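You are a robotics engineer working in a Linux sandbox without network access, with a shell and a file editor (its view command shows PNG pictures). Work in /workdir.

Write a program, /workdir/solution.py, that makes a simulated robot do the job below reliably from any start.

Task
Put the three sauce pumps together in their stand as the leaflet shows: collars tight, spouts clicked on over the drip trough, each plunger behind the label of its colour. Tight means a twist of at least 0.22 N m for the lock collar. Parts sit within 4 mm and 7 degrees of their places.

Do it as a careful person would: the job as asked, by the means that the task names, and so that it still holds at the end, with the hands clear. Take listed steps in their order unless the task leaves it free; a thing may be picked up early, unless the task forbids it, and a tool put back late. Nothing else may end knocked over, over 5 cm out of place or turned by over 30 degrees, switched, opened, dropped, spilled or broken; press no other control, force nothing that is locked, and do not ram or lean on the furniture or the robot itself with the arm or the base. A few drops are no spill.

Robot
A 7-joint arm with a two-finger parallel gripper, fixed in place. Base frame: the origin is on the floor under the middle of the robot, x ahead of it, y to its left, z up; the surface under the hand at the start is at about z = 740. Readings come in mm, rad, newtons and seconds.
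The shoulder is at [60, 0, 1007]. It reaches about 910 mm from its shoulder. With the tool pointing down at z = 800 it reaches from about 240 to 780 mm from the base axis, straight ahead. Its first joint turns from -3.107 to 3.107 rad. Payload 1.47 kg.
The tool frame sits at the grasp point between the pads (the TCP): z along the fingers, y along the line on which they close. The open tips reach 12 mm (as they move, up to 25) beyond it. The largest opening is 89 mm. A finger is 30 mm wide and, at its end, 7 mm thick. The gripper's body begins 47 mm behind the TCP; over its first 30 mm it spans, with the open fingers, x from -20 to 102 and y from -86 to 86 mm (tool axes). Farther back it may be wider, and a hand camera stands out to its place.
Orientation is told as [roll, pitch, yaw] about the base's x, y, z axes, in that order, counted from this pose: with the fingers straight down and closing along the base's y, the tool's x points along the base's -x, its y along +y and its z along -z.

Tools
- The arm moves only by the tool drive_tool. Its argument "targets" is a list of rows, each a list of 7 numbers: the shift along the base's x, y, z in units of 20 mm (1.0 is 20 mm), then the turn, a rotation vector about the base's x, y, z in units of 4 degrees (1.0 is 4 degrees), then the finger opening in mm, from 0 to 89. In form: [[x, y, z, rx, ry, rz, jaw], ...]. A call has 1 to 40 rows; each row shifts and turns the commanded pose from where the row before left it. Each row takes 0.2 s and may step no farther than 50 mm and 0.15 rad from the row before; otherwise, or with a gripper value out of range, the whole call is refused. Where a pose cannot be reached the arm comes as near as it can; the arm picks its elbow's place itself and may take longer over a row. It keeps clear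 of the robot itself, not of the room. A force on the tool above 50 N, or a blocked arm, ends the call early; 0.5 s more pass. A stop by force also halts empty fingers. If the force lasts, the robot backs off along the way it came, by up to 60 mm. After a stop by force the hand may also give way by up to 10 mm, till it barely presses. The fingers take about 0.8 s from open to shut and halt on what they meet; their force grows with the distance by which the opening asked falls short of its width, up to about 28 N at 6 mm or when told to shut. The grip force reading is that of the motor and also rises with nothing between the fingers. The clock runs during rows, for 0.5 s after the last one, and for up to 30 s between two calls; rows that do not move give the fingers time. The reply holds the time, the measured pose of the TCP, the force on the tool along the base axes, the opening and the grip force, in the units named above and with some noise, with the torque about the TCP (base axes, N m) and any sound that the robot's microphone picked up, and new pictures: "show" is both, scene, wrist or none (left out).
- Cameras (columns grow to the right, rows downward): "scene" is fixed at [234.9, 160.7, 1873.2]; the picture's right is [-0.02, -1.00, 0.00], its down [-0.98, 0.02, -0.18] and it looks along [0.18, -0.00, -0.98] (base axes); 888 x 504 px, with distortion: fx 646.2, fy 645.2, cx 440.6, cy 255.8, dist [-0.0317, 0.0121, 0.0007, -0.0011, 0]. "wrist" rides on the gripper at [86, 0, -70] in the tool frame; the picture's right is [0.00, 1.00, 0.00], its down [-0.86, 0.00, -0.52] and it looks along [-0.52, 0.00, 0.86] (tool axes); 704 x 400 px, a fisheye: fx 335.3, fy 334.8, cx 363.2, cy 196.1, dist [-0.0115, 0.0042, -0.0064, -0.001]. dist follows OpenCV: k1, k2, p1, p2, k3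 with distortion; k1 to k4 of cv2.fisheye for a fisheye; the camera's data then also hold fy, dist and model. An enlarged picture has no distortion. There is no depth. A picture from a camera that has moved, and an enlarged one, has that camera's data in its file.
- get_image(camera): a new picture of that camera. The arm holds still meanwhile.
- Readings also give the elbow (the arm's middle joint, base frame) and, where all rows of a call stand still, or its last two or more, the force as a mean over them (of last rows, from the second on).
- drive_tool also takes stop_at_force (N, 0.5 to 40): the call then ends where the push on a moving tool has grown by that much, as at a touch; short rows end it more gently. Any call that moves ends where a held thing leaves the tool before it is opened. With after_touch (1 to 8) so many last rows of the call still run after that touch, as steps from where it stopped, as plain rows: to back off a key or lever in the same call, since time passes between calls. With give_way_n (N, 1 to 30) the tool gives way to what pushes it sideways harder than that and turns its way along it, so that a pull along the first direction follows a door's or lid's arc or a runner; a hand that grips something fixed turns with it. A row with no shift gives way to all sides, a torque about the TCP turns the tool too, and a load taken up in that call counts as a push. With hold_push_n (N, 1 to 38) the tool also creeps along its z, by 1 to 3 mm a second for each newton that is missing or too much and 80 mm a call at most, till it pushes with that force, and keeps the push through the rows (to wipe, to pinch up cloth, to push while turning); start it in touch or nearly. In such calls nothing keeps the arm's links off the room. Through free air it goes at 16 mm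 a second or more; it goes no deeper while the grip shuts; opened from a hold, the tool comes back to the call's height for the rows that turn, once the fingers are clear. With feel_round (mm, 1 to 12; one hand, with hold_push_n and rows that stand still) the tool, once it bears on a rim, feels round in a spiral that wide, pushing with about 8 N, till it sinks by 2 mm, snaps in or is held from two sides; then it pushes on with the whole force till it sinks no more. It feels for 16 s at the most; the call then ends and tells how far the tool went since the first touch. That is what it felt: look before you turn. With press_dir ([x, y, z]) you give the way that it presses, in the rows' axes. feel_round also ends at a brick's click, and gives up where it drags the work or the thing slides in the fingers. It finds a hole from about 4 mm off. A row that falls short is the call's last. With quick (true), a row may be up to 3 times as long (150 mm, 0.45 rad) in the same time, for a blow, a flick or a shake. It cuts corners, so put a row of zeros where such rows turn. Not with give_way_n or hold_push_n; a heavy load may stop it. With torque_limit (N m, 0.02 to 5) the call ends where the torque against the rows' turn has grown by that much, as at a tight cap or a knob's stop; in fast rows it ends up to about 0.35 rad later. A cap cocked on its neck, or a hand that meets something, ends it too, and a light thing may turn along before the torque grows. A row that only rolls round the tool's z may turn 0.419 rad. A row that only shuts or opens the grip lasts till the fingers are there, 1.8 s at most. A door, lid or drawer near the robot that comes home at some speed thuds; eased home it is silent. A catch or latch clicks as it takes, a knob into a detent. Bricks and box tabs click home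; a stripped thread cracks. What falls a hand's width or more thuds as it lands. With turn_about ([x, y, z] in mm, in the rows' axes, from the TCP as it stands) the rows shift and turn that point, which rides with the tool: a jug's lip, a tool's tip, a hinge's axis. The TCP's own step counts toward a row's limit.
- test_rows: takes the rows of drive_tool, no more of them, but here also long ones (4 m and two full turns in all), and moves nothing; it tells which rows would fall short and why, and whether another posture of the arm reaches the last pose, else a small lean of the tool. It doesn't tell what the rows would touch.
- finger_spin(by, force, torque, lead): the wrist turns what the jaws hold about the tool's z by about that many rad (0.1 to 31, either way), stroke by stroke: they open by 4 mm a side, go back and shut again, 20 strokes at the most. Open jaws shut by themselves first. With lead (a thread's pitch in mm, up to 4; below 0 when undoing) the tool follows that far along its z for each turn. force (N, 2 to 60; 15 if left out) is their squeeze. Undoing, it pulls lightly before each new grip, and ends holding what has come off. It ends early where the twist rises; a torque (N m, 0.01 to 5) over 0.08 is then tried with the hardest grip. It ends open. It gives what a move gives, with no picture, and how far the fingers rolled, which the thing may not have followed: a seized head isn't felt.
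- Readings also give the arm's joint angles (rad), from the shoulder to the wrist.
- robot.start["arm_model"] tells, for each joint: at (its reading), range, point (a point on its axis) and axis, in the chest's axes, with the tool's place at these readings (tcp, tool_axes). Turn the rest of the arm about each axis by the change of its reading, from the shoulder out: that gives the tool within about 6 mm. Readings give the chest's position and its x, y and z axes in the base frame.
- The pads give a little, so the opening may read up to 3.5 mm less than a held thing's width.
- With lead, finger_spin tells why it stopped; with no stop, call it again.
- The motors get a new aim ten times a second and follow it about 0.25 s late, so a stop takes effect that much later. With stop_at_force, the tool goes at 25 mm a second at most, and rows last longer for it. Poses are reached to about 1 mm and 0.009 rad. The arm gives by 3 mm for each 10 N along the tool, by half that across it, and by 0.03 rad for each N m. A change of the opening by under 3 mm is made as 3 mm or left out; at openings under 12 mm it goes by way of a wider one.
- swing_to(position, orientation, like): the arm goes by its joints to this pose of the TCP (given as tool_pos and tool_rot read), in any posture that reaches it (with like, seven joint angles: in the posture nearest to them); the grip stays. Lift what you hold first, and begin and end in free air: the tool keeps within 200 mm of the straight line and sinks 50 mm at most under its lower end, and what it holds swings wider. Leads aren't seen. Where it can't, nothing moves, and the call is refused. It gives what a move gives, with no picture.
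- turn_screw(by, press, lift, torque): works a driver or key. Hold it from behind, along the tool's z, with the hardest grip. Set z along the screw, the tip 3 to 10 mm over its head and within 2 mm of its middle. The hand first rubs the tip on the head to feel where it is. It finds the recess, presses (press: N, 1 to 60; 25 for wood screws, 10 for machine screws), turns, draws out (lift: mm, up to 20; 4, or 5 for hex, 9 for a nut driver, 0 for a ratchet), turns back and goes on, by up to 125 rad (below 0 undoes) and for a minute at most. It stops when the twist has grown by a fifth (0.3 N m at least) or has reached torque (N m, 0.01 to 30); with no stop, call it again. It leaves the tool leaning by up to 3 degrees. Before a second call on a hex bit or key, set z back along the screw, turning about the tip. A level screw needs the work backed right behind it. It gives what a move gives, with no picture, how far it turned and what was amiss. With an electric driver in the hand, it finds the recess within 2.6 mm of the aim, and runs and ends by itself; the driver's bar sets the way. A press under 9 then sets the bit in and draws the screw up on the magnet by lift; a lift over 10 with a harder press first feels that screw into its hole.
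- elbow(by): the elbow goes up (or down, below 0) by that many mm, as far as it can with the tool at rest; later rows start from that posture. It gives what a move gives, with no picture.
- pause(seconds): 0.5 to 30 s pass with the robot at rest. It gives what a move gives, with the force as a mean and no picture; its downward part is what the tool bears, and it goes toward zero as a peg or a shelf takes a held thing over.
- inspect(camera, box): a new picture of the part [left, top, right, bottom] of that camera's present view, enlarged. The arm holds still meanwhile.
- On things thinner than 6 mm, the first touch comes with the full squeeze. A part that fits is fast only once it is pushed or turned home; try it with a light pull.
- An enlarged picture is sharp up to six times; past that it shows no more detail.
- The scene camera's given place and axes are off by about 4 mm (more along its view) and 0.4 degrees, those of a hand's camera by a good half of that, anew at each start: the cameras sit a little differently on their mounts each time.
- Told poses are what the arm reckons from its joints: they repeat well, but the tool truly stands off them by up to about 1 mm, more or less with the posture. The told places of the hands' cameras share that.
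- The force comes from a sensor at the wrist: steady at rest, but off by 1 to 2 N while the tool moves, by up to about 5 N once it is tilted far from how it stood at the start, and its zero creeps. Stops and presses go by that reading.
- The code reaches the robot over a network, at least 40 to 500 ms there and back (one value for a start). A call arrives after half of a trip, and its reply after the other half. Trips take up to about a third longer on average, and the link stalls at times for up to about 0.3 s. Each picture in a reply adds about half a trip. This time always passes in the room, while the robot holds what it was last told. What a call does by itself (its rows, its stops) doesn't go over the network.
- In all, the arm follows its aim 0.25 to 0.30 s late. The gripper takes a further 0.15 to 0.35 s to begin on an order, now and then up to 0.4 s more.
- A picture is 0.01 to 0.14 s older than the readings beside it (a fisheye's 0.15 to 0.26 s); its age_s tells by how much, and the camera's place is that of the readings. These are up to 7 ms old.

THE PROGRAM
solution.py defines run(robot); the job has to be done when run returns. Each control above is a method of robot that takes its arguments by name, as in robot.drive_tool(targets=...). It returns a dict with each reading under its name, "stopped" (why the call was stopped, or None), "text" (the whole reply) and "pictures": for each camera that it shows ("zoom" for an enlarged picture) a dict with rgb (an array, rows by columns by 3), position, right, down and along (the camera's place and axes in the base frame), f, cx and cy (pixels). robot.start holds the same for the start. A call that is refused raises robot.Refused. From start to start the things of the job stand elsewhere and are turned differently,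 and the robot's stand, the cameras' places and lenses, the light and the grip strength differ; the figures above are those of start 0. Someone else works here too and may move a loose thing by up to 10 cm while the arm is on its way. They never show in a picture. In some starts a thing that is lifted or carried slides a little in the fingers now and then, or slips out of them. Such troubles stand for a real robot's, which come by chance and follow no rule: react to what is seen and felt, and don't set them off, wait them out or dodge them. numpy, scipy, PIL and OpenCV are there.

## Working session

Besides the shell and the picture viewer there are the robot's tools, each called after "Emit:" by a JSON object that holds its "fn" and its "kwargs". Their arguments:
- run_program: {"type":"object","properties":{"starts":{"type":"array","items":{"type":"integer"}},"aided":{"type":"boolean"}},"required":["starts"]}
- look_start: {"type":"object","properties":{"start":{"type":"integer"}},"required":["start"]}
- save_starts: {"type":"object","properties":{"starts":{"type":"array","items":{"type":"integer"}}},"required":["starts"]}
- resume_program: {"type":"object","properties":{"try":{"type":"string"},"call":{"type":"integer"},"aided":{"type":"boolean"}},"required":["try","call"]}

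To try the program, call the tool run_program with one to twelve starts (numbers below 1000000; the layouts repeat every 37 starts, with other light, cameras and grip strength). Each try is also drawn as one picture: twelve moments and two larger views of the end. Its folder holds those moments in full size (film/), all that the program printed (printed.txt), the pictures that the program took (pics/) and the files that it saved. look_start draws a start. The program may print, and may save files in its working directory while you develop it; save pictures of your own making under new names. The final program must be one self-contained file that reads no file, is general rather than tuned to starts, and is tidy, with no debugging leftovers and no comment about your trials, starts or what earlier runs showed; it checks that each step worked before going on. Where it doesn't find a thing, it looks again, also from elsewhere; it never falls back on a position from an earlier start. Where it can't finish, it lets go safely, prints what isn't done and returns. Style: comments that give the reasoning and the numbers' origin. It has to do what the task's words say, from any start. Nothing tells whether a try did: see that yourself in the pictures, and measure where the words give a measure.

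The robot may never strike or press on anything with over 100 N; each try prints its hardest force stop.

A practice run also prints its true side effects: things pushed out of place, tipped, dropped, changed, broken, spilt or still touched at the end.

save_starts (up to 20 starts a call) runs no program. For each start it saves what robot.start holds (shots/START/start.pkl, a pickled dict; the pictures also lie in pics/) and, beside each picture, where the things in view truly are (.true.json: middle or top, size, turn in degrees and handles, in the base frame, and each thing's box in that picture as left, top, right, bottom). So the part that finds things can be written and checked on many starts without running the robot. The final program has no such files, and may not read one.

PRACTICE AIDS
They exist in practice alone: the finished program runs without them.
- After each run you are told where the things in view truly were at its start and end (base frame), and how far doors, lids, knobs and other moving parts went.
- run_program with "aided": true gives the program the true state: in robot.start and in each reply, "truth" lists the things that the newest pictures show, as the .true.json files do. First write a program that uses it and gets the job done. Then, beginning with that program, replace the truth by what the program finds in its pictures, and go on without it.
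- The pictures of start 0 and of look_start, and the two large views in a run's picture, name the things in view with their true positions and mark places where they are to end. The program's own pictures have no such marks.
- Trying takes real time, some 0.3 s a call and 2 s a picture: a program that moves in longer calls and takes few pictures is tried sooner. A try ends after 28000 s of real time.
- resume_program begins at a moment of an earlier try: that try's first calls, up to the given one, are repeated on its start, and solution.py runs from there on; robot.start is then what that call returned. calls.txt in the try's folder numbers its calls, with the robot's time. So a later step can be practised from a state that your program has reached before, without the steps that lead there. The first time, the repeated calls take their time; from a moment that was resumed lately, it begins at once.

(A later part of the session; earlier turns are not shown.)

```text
Trying again: a move ended early (stopped in row 12: the force on the tool changed by as much as was asked; the commanded pose now lies on the row's line, as far along as the tool got).
Trying again: a move ended early (stopped in row 12: the force on the tool changed by as much as was asked; the commanded pose now lies on the row's line, as far along as the tool got).
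Trying again: a move ended early (stopped in row 12: the force on the tool changed by as much as was asked; the commanded pose now lies on the row's line, as far along as the tool got).
Trying again: a move ended early (stopped in row 12: the force on the tool changed by as much as was asked; the commanded pose now lies on the row's line, as far along as the tool got).
Trying again: a move ended early (stopped in row 36: the force on the tool changed by as much as was asked; the commanded pose now lies on the row's line, as far along as the tool got).
Trying again: a move ended early (stopped in row 14: the force on the tool changed by as much as was asked; the commanded pose now lies on the row's line, as far along as the tool got).
Trying again: a move ended early (stopped in row 11: the force on the tool changed by as much as was asked; the commanded pose now lies on the row's line, as far along as the tool got).
Trying again: a move ended early (stopped in row 11: the force on the tool changed by as much as was asked; the commanded pose now lies on the row's line, as far along as the tool got).
Trying again: a move ended early (stopped in row 12: the force on the tool changed by as much as was asked; the commanded pose now lies on the row's line, as far along as the tool got).
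Trying again: a move ended early (stopped in row 12: the force on the tool changed by as much as was asked; the commanded pose now lies on the row's line, as far along as the tool got).
Trying again: the barrel slipped out of the fingers.
Trying again: the spout slipped out of the fingers.
The three pumps are put together.

start 144: the program ran to its end; ended at 2087 s after 904 calls; force stops 0; side effects: none; picture: runs/016_start144/film.png
truly, at the start (base frame, mm): sauce stand middle [369.0, 389.0, 759.0], turned -44.0 degrees; sauce jar middle [155.0, 737.0, 803.0], turned -43.0 degrees; sauce jar middle [202.0, 668.0, 803.0], turned -39.0 degrees; sauce jar middle [270.0, 612.0, 803.0], turned -39.0 degrees; pump lid middle [107.0, 551.0, 761.0], turned -39.0 degrees; pump lid middle [9.0, 615.0, 761.0], turned 132.0 degrees; pump barrel middle [590.0, 332.0, 812.0], turned -45.0 degrees; red plunger middle [552.0, 294.0, 794.0], turned -45.0 degrees; pump barrel middle [745.0, 273.0, 804.0], turned -86.0 degrees; yellow plunger middle [596.0, 250.0, 794.0], turned -45.0 degrees; pump lid middle [175.0, 496.0, 761.0], turned -39.0 degrees; pump barrel middle [678.0, 244.0, 812.0], turned -45.0 degrees; brown plunger middle [653.0, 192.0, 761.0], turned 108.0 degrees; drip trough middle [645.0, 105.0, 758.0], turned 45.0 degrees; lock collar middle [424.0, 166.0, 756.0], turned -45.0 degrees; pump spout middle [489.0, 231.0, 776.0], turned -45.0 degrees
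truly, at the end (base frame, mm): sauce stand middle [369.0, 389.0, 759.0], turned -44.0 degrees; sauce jar middle [330.0, 478.0, 803.0], turned -44.0 degrees; sauce jar middle [395.0, 415.0, 803.0], turned -44.0 degrees; sauce jar middle [459.0, 351.0, 803.0], turned -44.0 degrees; pump lid middle [459.0, 350.0, 864.0], turned -44.0 degrees; pump lid middle [396.0, 414.0, 864.0], turned -44.0 degrees; pump barrel middle [343.0, 491.0, 830.0], turned -15.0 degrees; red plunger middle [343.0, 491.0, 891.0], turned -11.0 degrees; pump barrel middle [472.0, 364.0, 830.0], turned -58.0 degrees; yellow plunger middle [408.0, 427.0, 891.0], turned -32.0 degrees; pump lid middle [329.0, 478.0, 864.0], turned -44.0 degrees; pump barrel middle [409.0, 427.0, 830.0], turned -17.0 degrees; brown plunger middle [473.0, 364.0, 891.0], turned 167.0 degrees; drip trough middle [640.0, 102.0, 758.0], turned 36.0 degrees; lock collar middle [472.0, 363.0, 884.0], turned -14.0 degrees; pump spout middle [344.0, 361.0, 895.0], turned -44.0 degrees
d; the commanded pose now lies on the row's line, as far along as the tool got).
Trying again: a move ended early (stopped in row 30: the force on the tool changed by as much as was asked; the commanded pose now lies on the row's line, as far along as the tool got).
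Trying again: a move ended early (stopped in row 32: the force on the tool changed by as much as was asked; the commanded pose now lies on the row's line, as far along as the tool got).
Trying again: the drip trough cannot be put there as it is held.
Trying again: a move ended early (stopped in row 31: the force on the tool changed by as much as was asked; the commanded pose now lies on the row's line, as far along as the tool got).
Trying again: a move ended early (stopped in row 25: the force on the tool changed by as much as was asked; the commanded pose now lies on the row's line, as far along as the tool got).
Trying again: a move ended early (stopped in row 27: the force on the tool changed by as much as was asked; the commanded pose now lies on the row's line, as far along as the tool got).
Trying again: a move ended early (stopped in row 27: the force on the tool changed by as much as was asked; the commanded pose now lies on the row's line, as far along as the tool got).
Trying again: a move ended early (stopped in row 28: the force on the tool changed by as much as was asked; the commanded pose now lies on the row's line, as far along as the tool got).
Trying again: a move ended early (stopped in row 29: the force on the tool changed by as much as was asked; the commanded pose now lies on the row's line, as far along as the tool got).
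Trying again: the jar slipped out of the fingers.
Trying again: the lid slipped out of the fingers.
Trying again: the lid slipped out of the fingers.
Trying again: the barrel slipped out of the fingers.
Trying again: a move ended early (DROPPED: left the tool).
Trying again: the spout cannot be put there as it is held.
Trying again: the yellow plunger slipped out of the fingers.
Trying again: there is no way to take hold of the brown plunger.
Trying again: there is no way to take hold of the brown plunger.
Trying again: there is no way to take hold of the brown plunger.
Trying again: there is no way to take hold of the brown plunger.
Trying again: there is no way to take hold of the brown plunger.
Trying again: there is no way to take hold of the brown plunger.
Trying again: the red plunger is not as it was seen before.
The three pumps are put together.

start 145: the program ran to its end; ended at 3407 s after 1355 calls; force stops 0; side effects: none; picture: runs/016_start145/film.png
truly, at the start (base frame, mm): sauce stand middle [350.0, 361.0, 759.0], turned -47.0 degrees; sauce jar middle [118.0, 738.0, 803.0], turned -55.0 degrees; sauce jar middle [168.0, 644.0, 803.0], turned -43.0 degrees; sauce jar middle [232.0, 584.0, 803.0], turned -43.0 degrees; pump lid middle [65.0, 535.0, 761.0], turned -43.0 degrees; pump lid middle [1.0, 596.0, 761.0], turned -43.0 degrees; pump barrel middle [659.0, 315.0, 754.0], turned 31.0 degrees; red plunger middle [517.0, 258.0, 794.0], turned -45.0 degrees; pump barrel middle [737.0, 173.0, 804.0], turned 172.0 degrees; yellow plunger middle [561.0, 214.0, 794.0], turned -45.0 degrees; pump lid middle [129.0, 475.0, 761.0], turned -43.0 degrees; pump barrel middle [716.0, 230.0, 804.0], turned -51.0 degrees;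 brown plunger middle [605.0, 171.0, 794.0], turned -45.0 degrees; drip trough middle [610.0, 69.0, 758.0], turned 45.0 degrees; lock collar middle [389.0, 130.0, 756.0], turned -45.0 degrees; pump spout middle [454.0, 195.0, 776.0], turned -45.0 degrees
truly, at the end (base frame, mm): sauce stand middle [350.0, 361.0, 759.0], turned -47.0 degrees; sauce jar middle [314.0, 451.0, 803.0], turned -47.0 degrees; sauce jar middle [377.0, 386.0, 803.0], turned -47.0 degrees; sauce jar middle [438.0, 321.0, 803.0], turned -47.0 degrees; pump lid middle [219.0, 452.0, 762.0], turned 149.0 degrees; pump lid middle [-5.0, 596.0, 761.0], turned -43.0 degrees; pump barrel middle [659.0, 315.0, 754.0], turned 31.0 degrees; red plunger middle [516.0, 259.0, 794.0], turned -137.0 degrees; pump barrel middle [737.0, 173.0, 804.0], turned 172.0 degrees; yellow plunger middle [561.0, 214.0, 794.0], turned -45.0 degrees; pump lid middle [207.0, 619.0, 761.0], turned 2.0 degrees; pump barrel middle [599.0, 252.0, 813.0], turned -35.0 degrees; brown plunger middle [605.0, 171.0, 794.0], turned -45.0 degrees; drip trough middle [605.0, 86.0, 758.0], turned -135.0 degrees; lock collar middle [389.0, 130.0, 756.0], turned -45.0 degrees; pump spout middle [485.0, 56.0, 762.0], turned -46.0 degrees
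Trying again: the jar slipped out of the fingers.
Trying again: the lid slipped out of the fingers.
Trying again: the drip trough is not as it was seen before.
Trying again: the lid needs another plan.
Trying again: the fingers did not close on the lid.
Trying again: the fingers did not close on the lid.
Trying again: the jar is not as it was seen before.
Trying again: there is no way to take hold of the lid.
Trying again: there is no way to take hold of the lid.
Trying again: there is no way to take hold of the lid.
Trying again: there is no way to take hold of the lid.
Trying again: there is no way to take hold of the lid.
Trying again: there is no way to take hold of the lid.
Trying again: there is no way to take hold of the lid.
Trying again: the lid needs another plan.
Trying again: there is no way to take hold of the lid.
Trying again: the lid needs another plan.
Trying again: the collar slipped out of the fingers.
The three pumps are put together.

start 123: the program ran to its end; ended at 1580 s after 735 calls; force stops 0; side effects: none; picture: runs/016_start123/film.png
truly, at the start (base frame, mm): sauce stand middle [439.0, 115.0, 759.0], turned -95.0 degrees; sauce jar middle [562.0, 520.0, 803.0], turned -96.0 degrees; sauce jar middle [500.0, 435.0, 803.0], turned -89.0 degrees; sauce jar middle [502.0, 347.0, 803.0], turned -89.0 degrees; pump lid middle [350.0, 432.0, 761.0], turned -89.0 degrees; pump lid middle [332.0, 519.0, 761.0], turned -98.0 degrees; pump barrel middle [552.0, -83.0, 812.0], turned -90.0 degrees; red plunger middle [498.0, -83.0, 794.0], turned -90.0 degrees; pump barrel middle [552.0, -145.0, 812.0], turned -90.0 degrees; yellow plunger middle [498.0, -145.0, 794.0], turned -90.0 degrees; pump lid middle [352.0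, 344.0, 761.0], turned -89.0 degrees; pump barrel middle [598.0, -210.0, 804.0], turned 83.0 degrees; brown plunger middle [498.0, -207.0, 794.0], turned -90.0 degrees; drip trough middle [430.0, -282.0, 758.0], turned 0.0 degrees; lock collar middle [317.0, -83.0, 756.0], turned -90.0 degrees; pump spout middle [409.0, -83.0, 776.0], turned -90.0 degrees
truly, at the end (base frame, mm): sauce stand middle [439.0, 115.0, 759.0], turned -95.0 degrees; sauce jar middle [476.0, 113.0, 803.0], turned -95.0 degrees; sauce jar middle [458.0, 532.0, 803.0], turned 45.0 degrees; sauce jar middle [467.0, 23.0, 803.0], turned -96.0 degrees; pump lid middle [476.0, 114.0, 864.0], turned -95.0 degrees; pump lid middle [332.0, 519.0, 761.0], turned -98.0 degrees; pump barrel middle [484.0, 21.0, 830.0], turned -58.0 degrees; red plunger middle [498.0, -83.0, 794.0], turned -90.0 degrees; pump barrel middle [493.0, 113.0, 830.0], turned -65.0 degrees; yellow plunger middle [493.0, 113.0, 891.0], turned -47.0 degrees; pump lid middle [466.0, 24.0, 864.0], turned -96.0 degrees; pump barrel middle [598.0, -210.0, 804.0], turned 83.0 degrees; brown plunger middle [485.0, 21.0, 891.0], turned -51.0 degrees; drip trough middle [355.0, 123.0, 758.0], turned -95.0 degrees; lock collar middle [317.0, -83.0, 756.0], turned -90.0 degrees; pump spout middle [392.0, 31.0, 895.0], turned -96.0 degrees
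ly (stopped in row 12: the force on the tool changed by as much as was asked; the commanded pose now lies on the row's line, as far along as the tool got).
Trying again: a move ended early (stopped in row 11: the force on the tool changed by as much as was asked; the commanded pose now lies on the row's line, as far along as the tool got).
Trying again: a move ended early (stopped in row 13: the force on the tool changed by as much as was asked; the commanded pose now lies on the row's line, as far along as the tool got).
Trying again: a move ended early (stopped in row 13: the force on the tool changed by as much as was asked; the commanded pose now lies on the row's line, as far along as the tool got).
Trying again: a move ended early (stopped in row 34: the force on the tool changed by as much as was asked; the commanded pose now lies on the row's line, as far along as the tool got).
Trying again: a move ended early (stopped in row 18: the force on the tool changed by as much as was asked; the commanded pose now lies on the row's line, as far along as the tool got).
Trying again: a move ended early (stopped in row 7: the force on the tool changed by as much as was asked; the commanded pose now lies on the row's line, as far along as the tool got).
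Trying again: a move ended early (stopped in row 29: the force on the tool changed by as much as was asked; the commanded pose now lies on the row's line, as far along as the tool got).
Trying again: a move ended early (stopped in row 15: the force on the tool changed by as much as was asked; the commanded pose now lies on the row's line, as far along as the tool got).
Trying again: a move ended early (stopped in row 21: the force on the tool changed by as much as was asked; the commanded pose now lies on the row's line, as far along as the tool got).
Trying again: a move ended early (stopped in row 8: the force on the tool changed by as much as was asked; the commanded pose now lies on the row's line, as far along as the tool got).
Trying again: a move ended early (stopped in row 6: the force on the tool changed by as much as was asked; the commanded pose now lies on the row's line, as far along as the tool got).
Trying again: the lid slipped out of the fingers.
Trying again: the barrel slipped out of the fingers.
Trying again: the barrel slipped out of the fingers.
Trying again: the spout cannot be put there as it is held.
Trying again: the spout slipped out of the fingers.
The three pumps are put together.
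```

```bash
cd /workdir; cp -r src dev/src_016; for s in 142 123 144 127; do echo == $s; n=$(grep -n -m1 -E "TROUBLE (a move|the arm)" runs/016_start$s/log.txt | cut -d: -f1); sed -n "$((n-7)),$((n+6))p" runs/016_start$s/log.txt | cut -c1-175; done
```

```text
== 142
[214 p21] examined [474.3, -20.0, 862.1] missing [] 355.11
[214 p21] plan jar [482.0, 0.8, 831.7] REST [410.3, -329.9, 810.0] 90.44 cost 8.15 w 56 70.0 lean 45 45 twist -4 134
[248 p22] refined jar 1.17 [484.3, 0.1, 832.3] [2.3, -0.7, 0.6] 179.34
[252 p23] refined jar 1.14 [480.8, 0.3, 832.0] [-3.4, 0.2, -0.3] 179.76
[262 p23] gripped [0.4, -0.7, -0.1] 56.1 [0.2, 0.3, 0.3]
[277 p24] load jar 1.14 1.14 [-0.9, -0.5, -0.1] [0.4, 0.5, -0.2]
[280 p24]   arm [410.9, -328.9, 857.5] 56.1 [-0.4, 0.5, -1.1] stopped in row 9: the force on the tool changed by as much as was aske []
[280 p24] TROUBLE a move ended early (stopped in row 9: the force on the tool changed by as much as was asked; the commanded pose now lies on the row's line, as far along as t
[284 p25] load jar 0.03 1.06 [-5.3, -0.1, -2.9] [-0.2, -0.5, -0.0]
[288 p25]   arm [411.1, -323.1, 854.8] 56.1 [0.0, 0.1, -1.1] stopped in row 11: the force on the tool changed by as much as was ask []
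[288 p25] TROUBLE a move ended early (stopped in row 11: the force on the tool changed by as much as was asked; the commanded pose now lies on the row's line, as far along as 
[302 p26] load jar 1.32 1.32 [-1.1, 0.5, -0.6] [-0.5, 0.8, 0.2]
[306 p26]   arm [388.0, -272.8, 912.4] 56.1 [-0.9, 0.3, 0.9] stopped in row 11: the force on the tool changed by as much as was ask []
[306 p26] TROUBLE a move ended early (stopped in row 11: the force on the tool changed by as much as was asked; the commanded pose now lies on the row's line, as far along as 
== 123
[530 p49] firmer [1.0, -0.6, 25.5] [-0.4, -4.4, -3.0]
[547 p49] felt [-2.9, -2.4, 19.2] [-2.8, -2.4, 6.2]
[548 p49]   arm [481.2, 199.7, 869.6] 56.0 [-1.9, -1.7, 0.9] stopped in row 3: the force on the tool changed by as much as was aske []
[548 p49] lowered [-3.1, -2.3, 19.5] [-1.9, -1.7, 0.9]
[550 p49] TROUBLE the jar does not go home
[555 p50] load jar 0.13 0.13 [0.2, -0.2, -0.9] [0.1, 0.2, -0.1]
[560 p50]   arm [490.6, 372.5, 865.1] 56.0 [0.4, -1.1, -1.3] stopped in row 12: the force on the tool changed by as much as was ask []
[560 p50] TROUBLE a move ended early (stopped in row 12: the force on the tool changed by as much as was asked; the commanded pose now lies on the row's line, as far along as 
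[564 p51] load jar 0.13 0.31 [-4.2, 0.0, -5.0] [0.5, 1.4, -0.1]
[568 p51]   arm [487.4, 497.8, 865.8] 56.0 [-0.1, -1.0, -1.7] stopped in row 11: the force on the tool changed by as much as was ask []
[568 p51] TROUBLE a move ended early (stopped in row 11: the force on the tool changed by as much as was asked; the commanded pose now lies on the row's line, as far along as 
[578 p52] load jar 0.15 0.15 [7.8, 0.5, -2.2] [0.4, 1.2, 0.1]
[583 p52]   arm [492.7, 371.9, 865.8] 56.0 [0.2, -0.9, 1.4] stopped in row 13: the force on the tool changed by as much as was ask []
[583 p52] TROUBLE a move ended early (stopped in row 13: the force on the tool changed by as much as was asked; the commanded pose now lies on the row's line, as far along as 
== 144
[198 p19] examined [425.7, 250.7, 768.6] missing [] 399.09
[198 p19] plan drip trough [552.1, 183.8, 817.4] REST [635.3, 115.2, 769.6] 179.6 cost 2.9 w 40 54.0 lean 13 15 twist 52 33
[211 p20] refined drip trough 1.05 [551.4, 184.3, 817.9] [-0.7, 0.5, 0.6] 151.71
[216 p21] refined drip trough 1.05 [551.2, 184.3, 817.5] [-0.2, 0.0, -0.4] 151.9
[226 p21] gripped [-0.1, -0.7, 0.6] 40.1 [-0.2, 0.0, 0.1]
[232 p22] load drip trough 1.08 1.08 [-0.6, 0.2, 1.1] [-0.4, -0.2, 0.1]
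[240 p22]   arm [641.8, 120.6, 798.1] 40.1 [-0.2, -0.5, 1.1] stopped in row 29: the force on the tool changed by as much as was ask []
[240 p22] TROUBLE a move ended early (stopped in row 29: the force on the tool changed by as much as was asked; the commanded pose now lies on the row's line, as far along as 
[250 p23] load drip trough 0.64 0.87 [2.7, 0.0, 1.0] [0.1, 9.2, -0.8]
[252 p24] load drip trough 0.94 0.94 [0.2, -0.0, 0.6] [0.3, -0.0, -0.1]
[260 p24]   arm [632.7, 108.1, 794.9] 40.1 [0.5, -0.2, 0.4] stopped in row 30: the force on the tool changed by as much as was ask []
[260 p24] TROUBLE a move ended early (stopped in row 30: the force on the tool changed by as much as was asked; the commanded pose now lies on the row's line, as far along as 
[271 p25] load drip trough 0.86 0.86 [0.4, -0.6, 1.0] [-0.6, -0.5, 0.4]
[279 p25]   arm [641.9, 120.4, 794.6] 40.1 [-0.1, -0.5, 1.2] stopped in row 32: the force on the tool changed by as much as was ask []
== 127
[424 p41] gripped [0.2, -1.0, 0.1] 60.0 [0.2, 0.6, 0.0]
[434 p42] load lid 0.85 0.85 [0.3, -1.5, 0.3] [0.4, -0.1, -0.4]
[434 p42] base jar 1.23 [-0.3, 0.2, -0.6] 0.02
[445 p42]   arm [395.1, 421.8, 880.6] 60.0 [0.1, 0.5, 0.7] stopped in row 10: the force on the tool changed by as much as was ask []
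[445 p42] lowered [0.5, -0.5, -0.5] [0.1, 0.5, 0.7]
[449 p43] sits? lid 1.02 [0.5, -0.7, -0.4] 0.13 0.31
[449 p43] plan lid [22.0, 622.2, 761.2] final [325.0, 482.8, 851.0] 0.0 cost 4.17 w 60 74.0 lean 0 0 twist -48 -12
[460 p43] TROUBLE the arm does not reach there
[460 p43] plan lid [22.0, 622.2, 761.2] final [325.0, 482.8, 851.0] 0.0 cost 5.31 w 60 74.0 lean 0 0 twist -46 -11
[465 p43] TROUBLE the arm does not reach there
[465 p43] plan lid [22.0, 622.2, 761.2] final [325.0, 482.8, 851.0] 0.0 cost 5.34 w 60 74.0 lean 0 0 twist -51 -13
[472 p43] TROUBLE the arm does not reach there
[472 p43] plan lid [22.0, 622.2, 761.2] final [325.0, 482.8, 851.0] 0.0 cost 6.42 w 32 46.0 lean 0 0 twist 13 48
[477 p43] TROUBLE the arm does not reach there
```

```bash
cd /workdir; wc -l src/*.py; ls runs | tail -20; ls tmp
```

```text
   143 src/10_geometry.py
    46 src/15_debug.py
   276 src/20_shapes.py
   170 src/30_vision.py
   139 src/35_search.py
   385 src/40_world.py
   138 src/50_arm.py
   407 src/55_plan.py
   145 src/60_worker.py
   450 src/70_job.py
  2299 total
014_start79
014_start80
014_start85
014_start86
014_start90
014_start93
014_start96
015_start80
016_start111
016_start115
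016_start122
016_start123
016_start127
016_start130
016_start133
016_start136
016_start138
016_start142
016_start144
016_start145
_sol.py
a.png
a.py
a1.py
a2.py
a3.py
a4.py
ba.py
c1.py
cal.py
cases.py
d1.py
d2.py
d3.py
e1.py
e2.py
fake.py
fix0.npy
fix9.npy
fix9b.npy
fix_012_start1.npy
fix_012_start16.npy
fix_012_start19.npy
fix_012_start22.npy
fix_012_start3.npy
fix_012_start4.npy
fix_46.npy
lib.py
load.txt
load2.txt
m1.png
m2.png
mont.py
o1
o1.txt
o2
o2.txt
p1.py
p2.py
p3.py
pl5.pkl
pl8.pkl
reach.py
sub.py
tr.py
tr2.py
v.py
vw.py
w_012_start1.png
w_012_start16.png
w_012_start19.png
w_012_start22.png
w_012_start3.png
w_012_start4.png
world_012_start1.pkl
world_012_start16.pkl
world_012_start19.pkl
world_012_start22.pkl
world_012_start3.pkl
world_012_start4.pkl
world_013_start37.pkl
world_013_start40.pkl
world_013_start41.pkl
world_013_start56.pkl
world_013_start59.pkl
world_013_start83.pkl
world_014_start101.pkl
world_014_start107.pkl
world_014_start76.pkl
world_014_start79.pkl
world_014_start80.pkl
world_014_start85.pkl
world_014_start86.pkl
world_014_start90.pkl
world_014_start93.pkl
world_014_start96.pkl
x.py
z1.py
```

```bash
cd /workdir; cat src/10_geometry.py src/15_debug.py src/50_arm.py
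```

```text
import functools
import itertools

import cv2
import numpy as np
from scipy.spatial import ConvexHull
from scipy.spatial.transform import Rotation

# ---------------------------------------------------------------------------------------------
# Geometry. Lengths are in mm, and a pose is a 4 x 4 matrix in the base frame unless said so.
# ---------------------------------------------------------------------------------------------

X, Y, Z = np.eye(3)
DOWN = np.diag([-1.0, 1.0, -1.0])       # the tool's axes when it reads [0, 0, 0]
inv, norm, rad = np.linalg.inv, np.linalg.norm, np.radians


def unit(v):
    return v / np.maximum(norm(v, axis=-1, keepdims=True), 1e-9)


def turn(axis, degrees=None):
    """Rotation matrix of a rotation vector, or of an axis and an angle in degrees."""
    vector = np.asarray(axis, float) * (1.0 if degrees is None else rad(degrees))
    return cv2.Rodrigues(vector)[0]


def rotvec(R):
    return Rotation.from_matrix(R).as_rotvec()


def swing(a, b):
    """The smallest rotation that takes direction a to direction b."""
    c = np.cross(a, b)
    return turn(unit(c) * np.arctan2(norm(c), np.dot(a, b)))


def angle(a, b):
    return np.degrees(np.arctan2(norm(np.cross(a, b)), np.dot(a, b)))


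def pose(p=(0, 0, 0), R=np.eye(3)):
    T = np.eye(4)
    T[:3, :3], T[:3, 3] = R, p
    return T


def nudge(v):
    """Pose of a small shift v[:3] and turn v[3:]."""
    return pose(v[:3], turn(v[3:]))


def shifted(T, d):
    return pose(T[:3, 3] + d, T[:3, :3])


def apply(T, points):
    return np.asarray(points, float) @ T[:3, :3].T + T[:3, 3]


def heading(v):
    return np.degrees(np.arctan2(v[1], v[0]))


def wrap(degrees):
    return (degrees + 180.0) % 360.0 - 180.0


class Solid:
    """A box, or a cylinder about its own z, for clearances and for what hides what."""

    def __init__(self, T, half, is_round=False):
        self.T, self.half, self.is_round = T, np.asarray(half, float), is_round

    def at(self, T):
        return Solid(T @ self.T, self.half, self.is_round)

    @property
    def top(self):
        return self.T[2, 3] + np.abs(self.T[2, :3]) @ self.half

    def local(self, points):
        return (points - self.T[:3, 3]) @ self.T[:3, :3]

    def distance(self, points):
        """From the surface to each point; below 0 inside."""
        x, y, z = np.moveaxis(np.abs(self.local(points)), -1, 0)
        if self.is_round:
            beyond = np.hypot(x, y) - self.half[0], z - self.half[2]
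        else:
            beyond = x - self.half[0], y - self.half[1], z - self.half[2]
        return (np.sqrt(sum(np.maximum(d, 0) ** 2 for d in beyond))
                + np.minimum(functools.reduce(np.maximum, beyond), 0))

    def skin(self, step=12.0):
        """Points on the surface, about that far apart."""
        ticks = [np.linspace(-h, h, 2 + int(2 * h / step)) for h in self.half]
        if self.is_round:
            points = [(self.half[0] * np.cos(a), self.half[0] * np.sin(a), z)
                      for a in rad(np.arange(0, 360, 30)) for z in ticks[2]]
        else:
            points = np.array(list(itertools.product(*ticks)))
            points = points[(np.abs(points) > self.half - 1e-6).any(1)]
        return apply(self.T, points)

    def hides(self, points, eye, grow):
        """Which of the points lie behind this solid, grown by that much, as seen from the eye."""
        o = self.local(eye)
        d = self.local(points) - o
        d[np.abs(d) < 1e-9] = 1e-9
        half = np.maximum(self.half + grow, 0.05)
        a, b = (-half - o) / d, (half - o) / d
        first = functools.reduce(np.maximum, np.minimum(a, b).T)
        last = functools.reduce(np.minimum, np.maximum(a, b).T)
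        if self.is_round:
            dd, od = (d[:, :2] ** 2).sum(1), d[:, :2] @ o[:2]
            square = od ** 2 - dd * (o[:2] @ o[:2] - half[0] ** 2)
            root = np.sqrt(np.maximum(square, 0))
            first = np.maximum(first, (-od - root) / dd)
            last = np.minimum(last, (-od + root) / dd)
        return (first < last) & (first < 1) & (last > 0)


def box(x, y, z):
    """Solid between the given (low, high) bounds."""
    low, high = np.array([x, y, z], float).T
    return Solid(pose((low + high) / 2), np.abs(high - low) / 2)


def cylinder(a, b, radius):
    a, b = np.asarray(a, float), np.asarray(b, float)
    return Solid(pose((a + b) / 2, swing(Z, unit(b - a))), (radius, radius, norm(b - a) / 2), True)


def hidden(solids, points, eye, grow):
    return functools.reduce(np.logical_or, (s.hides(points, eye, grow) for s in solids),
                            np.zeros(len(points), bool))


def distance(solids, points):
    return functools.reduce(np.minimum, (s.distance(points) for s in solids),
                            np.full(points.shape[:-1], 1e4))

import pickle, time #DBG
LOG = {"on": True, "looks": [], "t": 0.0, "n": 0, "skip": set(), "loose": False, "drop": 0.0, "armed": None, "only": None} #DBG
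def log(*items): #DBG
    if LOG["on"]: print("[%.0f p%d]" % (LOG["t"], LOG["n"]), *[np.round(x, 1).tolist() if isinstance(x, np.ndarray) else round(float(x), 2) if isinstance(x, (float, np.floating)) else x for x in items], file=open("log.txt", "a") if LOG["on"] is True else None, flush=True) #DBG
def keep_look(self): #DBG
    LOG["n"] += 1 #DBG
    LOG["looks"].append(dict(tool=self.arm.T, jaw=self.arm.width, fix=self.fix, white=self.world.white, table=self.world.table, truth=LOG.get("truth"), things=[(t.shape.name, t.T, t.colour, t.seat is not None, t is self.world.held) for t in self.world.things])) #DBG
    pickle.dump(LOG["looks"], open("looks.pkl", "wb")) #DBG
class Dropper: #DBG
    def __init__(self, robot): #DBG
        self.robot = robot #DBG
    def __getattr__(self, name): #DBG
        return getattr(self.robot, name) #DBG
    def inspect(self, **k): #DBG
        reply = self.robot.inspect(**k); LOG["truth"] = reply.get("truth"); return reply #DBG
    def drive_tool(self, targets, **k): #DBG
        n = LOG["armed"] #DBG
        if n is None or k: return self.robot.drive_tool(targets=targets, **k) #DBG
        if n >= len(targets): #DBG
            LOG["armed"] -= len(targets); return self.robot.drive_tool(targets=targets, **k) #DBG
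        LOG["armed"] = None; jaw = targets[0][6] #DBG
        tail = (targets[n:n + 3] + [[0.0] * 7] * 3)[:3] #DBG
        self.robot.drive_tool(targets=targets[:n] + [r[:6] + [min(89.0, jaw + 30)] for r in tail][:40 - n]) #DBG
        self.robot.drive_tool(targets=[[0.0] * 6 + [min(89.0, jaw + 30)]] * 2) #DBG
        reply = dict(self.robot.drive_tool(targets=[[0.0] * 6 + [jaw]] * 3)); reply["stopped"] = "DROPPED: left the tool" #DBG
        return reply #DBG
def dev_robot(robot): #DBG
    if "truth" not in robot.start: return robot #DBG
    LOG.update(DEV); LOG["rng"] = np.random.default_rng(int(abs(robot.start["pictures"]["scene"]["position"][0]) * 1000) + DEV["seed"]); LOG["dropped"] = {} #DBG
    return Dropper(robot) #DBG
def arm_drop(job, thing): #DBG
    LOG["armed"] = None #DBG
    if LOG["drop"] and job.errand.seat.final: #DBG
        key = thing.shape.name, len([t for t in job.world.of(thing.shape) if t.seat]) #DBG
        if key not in LOG["dropped"] and (LOG["only"] is None or thing.shape.name in LOG["only"]): #DBG
            LOG["dropped"][key] = True #DBG
            if LOG["rng"].random() < LOG["drop"]: LOG["armed"] = int(LOG["rng"].integers(0, 20)); log("will drop at row", LOG["armed"]) #DBG
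def dev_work(job): #DBG
    while LOG["drop"]: #DBG
        try: return job.work() #DBG
        except Stuck as reason: #DBG
            log("STUCK, skipping", reason); job.withdraw(); job.setbacks = 0; job.suspects = []; LOG["armed"] = None #DBG
            seats = job.open_seats() #DBG
            if not seats: return #DBG
            LOG["skip"].add(seats[0].shape.name); COUNTS[seats[0].shape] = len(job.world.of(seats[0].shape)) #DBG
DEV = {"drop": 0.4, "loose": True, "seed": 2, "tilt": True} #DBG

# ---------------------------------------------------------------------------------------------
# The arm: reach, and moves.
# ---------------------------------------------------------------------------------------------

class Trouble(Exception):
    """A step did not go as it should. The message says how, and `place` where to look again."""

    def __init__(self, message, place=None):
        super().__init__(message)
        self.place = place


def rodrigues(vectors):
    return Rotation.from_rotvec(vectors).as_matrix()


class Chain:
    """The arm's joints as robot.start describes them, for many poses at a time."""

    def __init__(self, start):
        model = start["arm_model"]
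        chest = pose(start["chest position"], np.array(start["chest axes"]).T)
        self.at, self.range = np.array(model["at"]), np.array(model["range"])
        self.points = apply(chest, model["point"])
        self.axes = unit(np.array(model["axis"]) @ chest[:3, :3].T)
        axes = Rotation.from_matrix(np.array(model["tool_axes"]).T).as_matrix()
        self.tool = chest @ pose(model["tcp"], axes)
        self.shoulder = self.points[1]

    def forward(self, q):
        """Tool poses, and each joint's point and axis."""
        T = np.tile(np.eye(4), (len(q), 1, 1))
        points, axes = np.zeros((2, len(q), 7, 3))
        for j, (point, axis) in enumerate(zip(self.points, self.axes)):
            points[:, j], axes[:, j] = T[:, :3, :3] @ point + T[:, :3, 3], T[:, :3, :3] @ axis
            step = np.tile(np.eye(4), (len(q), 1, 1))
            step[:, :3, :3] = rodrigues((q[:, j:j + 1] - self.at[j]) * axis)
            step[:, :3, 3] = point - step[:, :3, :3] @ point
            T = T @ step
        return T @ self.tool, points, axes

    def split(self, T):
        """Tool poses as the arm feels them: distance and bearing from the shoulder, and twist.

        At twist 0 the camera points away from the robot and the last joint is in the middle of its
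        range; it cannot pass the camera by the robot's side, at 180 degrees."""
        out, M = T[..., :2, 3] - self.shoulder[:2], T[..., :3, :3] @ DOWN
        bearing = heading(out.T)
        yaw = heading([M[..., 0, 0] + M[..., 1, 1], M[..., 1, 0] - M[..., 0, 1]])
        return norm(out, axis=-1), bearing, wrap(yaw + 180 - bearing)

    def join(self, radius, bearing, z, twist=0.0, tilt=(0, 0, 0)):
        """The pose with these; the tilt is a rotation vector in axes that turn with the bearing."""
        R = turn(Z, bearing)
        return pose(R @ (radius, 0, z) + self.shoulder * [1, 1, 0],
                    R @ turn(tilt) @ turn(Z, twist + 180) @ DOWN)

    def solve(self, poses):
        """Joint angles with the elbow up, whether they will do, and the joints' points."""
        poses = np.array(poses)
        q = np.tile([0, 0.2, 0, 1.9, 0, 1.0, 0], (len(poses), 1))
        _, bearing, twist = self.split(poses)
        q[:, 0], q[:, 6] = rad(bearing), -rad(twist)
        free = [0, 1, 3, 4, 5, 6]
        for _ in range(24):
            T, points, axes = self.forward(q)
            turned = Rotation.from_matrix(poses[:, :3, :3] @ T[:, :3, :3].transpose(0, 2, 1))
            error = np.hstack([poses[:, :3, 3] - T[:, :3, 3], 200 * turned.as_rotvec()])
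            J = np.concatenate([np.cross(axes, T[:, None, :3, 3] - points), 200 * axes], 2)[:, free]
            step = np.linalg.solve(J @ J.transpose(0, 2, 1) + 30 * np.eye(6), J @ error[..., None])
            q[:, free] += step[..., 0] / np.maximum(1, np.abs(step).max(1) / 0.4)
        # The margins leave room for corrections. The elbow is straight at about 0.4 rad and swings
        # aside near its fold, and the wrist whirls round where it is straight, at 0 rad.
        fine = (norm(error, axis=1) < 1.5) & (q[:, 3] > 0.65) & (q[:, 3] < 2.85) & (q[:, 5] > 0.2)
        fine &= ((q > self.range[:, 0] + 0.15) & (q < self.range[:, 1] - 0.15)).all(1)
        return q, fine, points


class Arm:
    """Moves the tool and keeps the latest readings."""

    def __init__(self, robot):
        self.robot, self.chain = robot, Chain(robot.start)
        self.jaw, self.heard = OPEN, ""
        self.read(robot.start)

    def read(self, reply):
        self.T = pose(reply["tool_pos"], Rotation.from_euler("xyz", reply["tool_rot"]).as_matrix() @ DOWN)
        self.width, self.force = reply["grip_width"], np.array(reply["force"])
        self.joints, self.elbow = np.array(reply["joint angles"]), np.array(reply["elbow"])
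        self.stopped = reply["stopped"] or ""
        self.heard += " ".join(line for line in reply["text"].split("\n") if line.startswith("heard"))
        LOG["t"] = reply["t"] #DBG
        if self.stopped or "heard" in reply["text"]: log("  arm", self.p, self.width, self.force, (self.stopped or "")[:70], [x for x in reply["text"].split("\n") if "heard" in x]) #DBG
        return reply

    @property
    def p(self):
        return self.T[:3, 3]

    def rows(self, poses, stride):
        """Rows through the poses: at most `stride` mm and, within the tool's limit, 7 degrees each."""
        rows, last = [], self.T
        for T in poses:
            shift, spin = T[:3, 3] - last[:3, 3], rotvec(T[:3, :3] @ last[:3, :3].T)
            n = int(max(1, np.ceil(norm(shift) / stride), np.ceil(norm(spin) / rad(7))))
            rows += [[*(shift / n / 20), *(np.degrees(spin) / n / 4), self.jaw]] * n
            last = T
        return [[float(value) for value in row] for row in rows]

    def drive(self, poses, stride=40.0, rest=0, **options):
        """Go through the poses and rest for so many rows; False if the call was stopped."""
        rows = self.rows(poses, stride) + [[0.0] * 6 + [float(self.jaw)]] * rest
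        for first in range(0, len(rows), 40):
            self.read(self.robot.drive_tool(targets=rows[first:first + 40], **options))
            if self.stopped:
                return False
        return True

    def settle(self, T):
        """Poses are reached to about 1 mm; correct what is left by the reading."""
        for _ in range(3):
            if norm(T[:3, 3] - self.p) < 0.25 and norm(rotvec(T[:3, :3] @ self.T[:3, :3].T)) < 0.004:
                break
            self.drive([T], rest=1)

    def grip(self, jaw):
        self.jaw = float(np.clip(jaw, 0, OPEN))
        self.drive([], rest=3)

    def raise_elbow(self):
        """The arm lets its elbow drift aside, which uses up the last joint's range and brings the
        forearm down among the things."""
        _, fine, points = self.chain.solve([self.T])
        if fine[0] and norm(points[0, 3] - self.elbow) > 60:
            self.read(self.robot.elbow(by=200))
```

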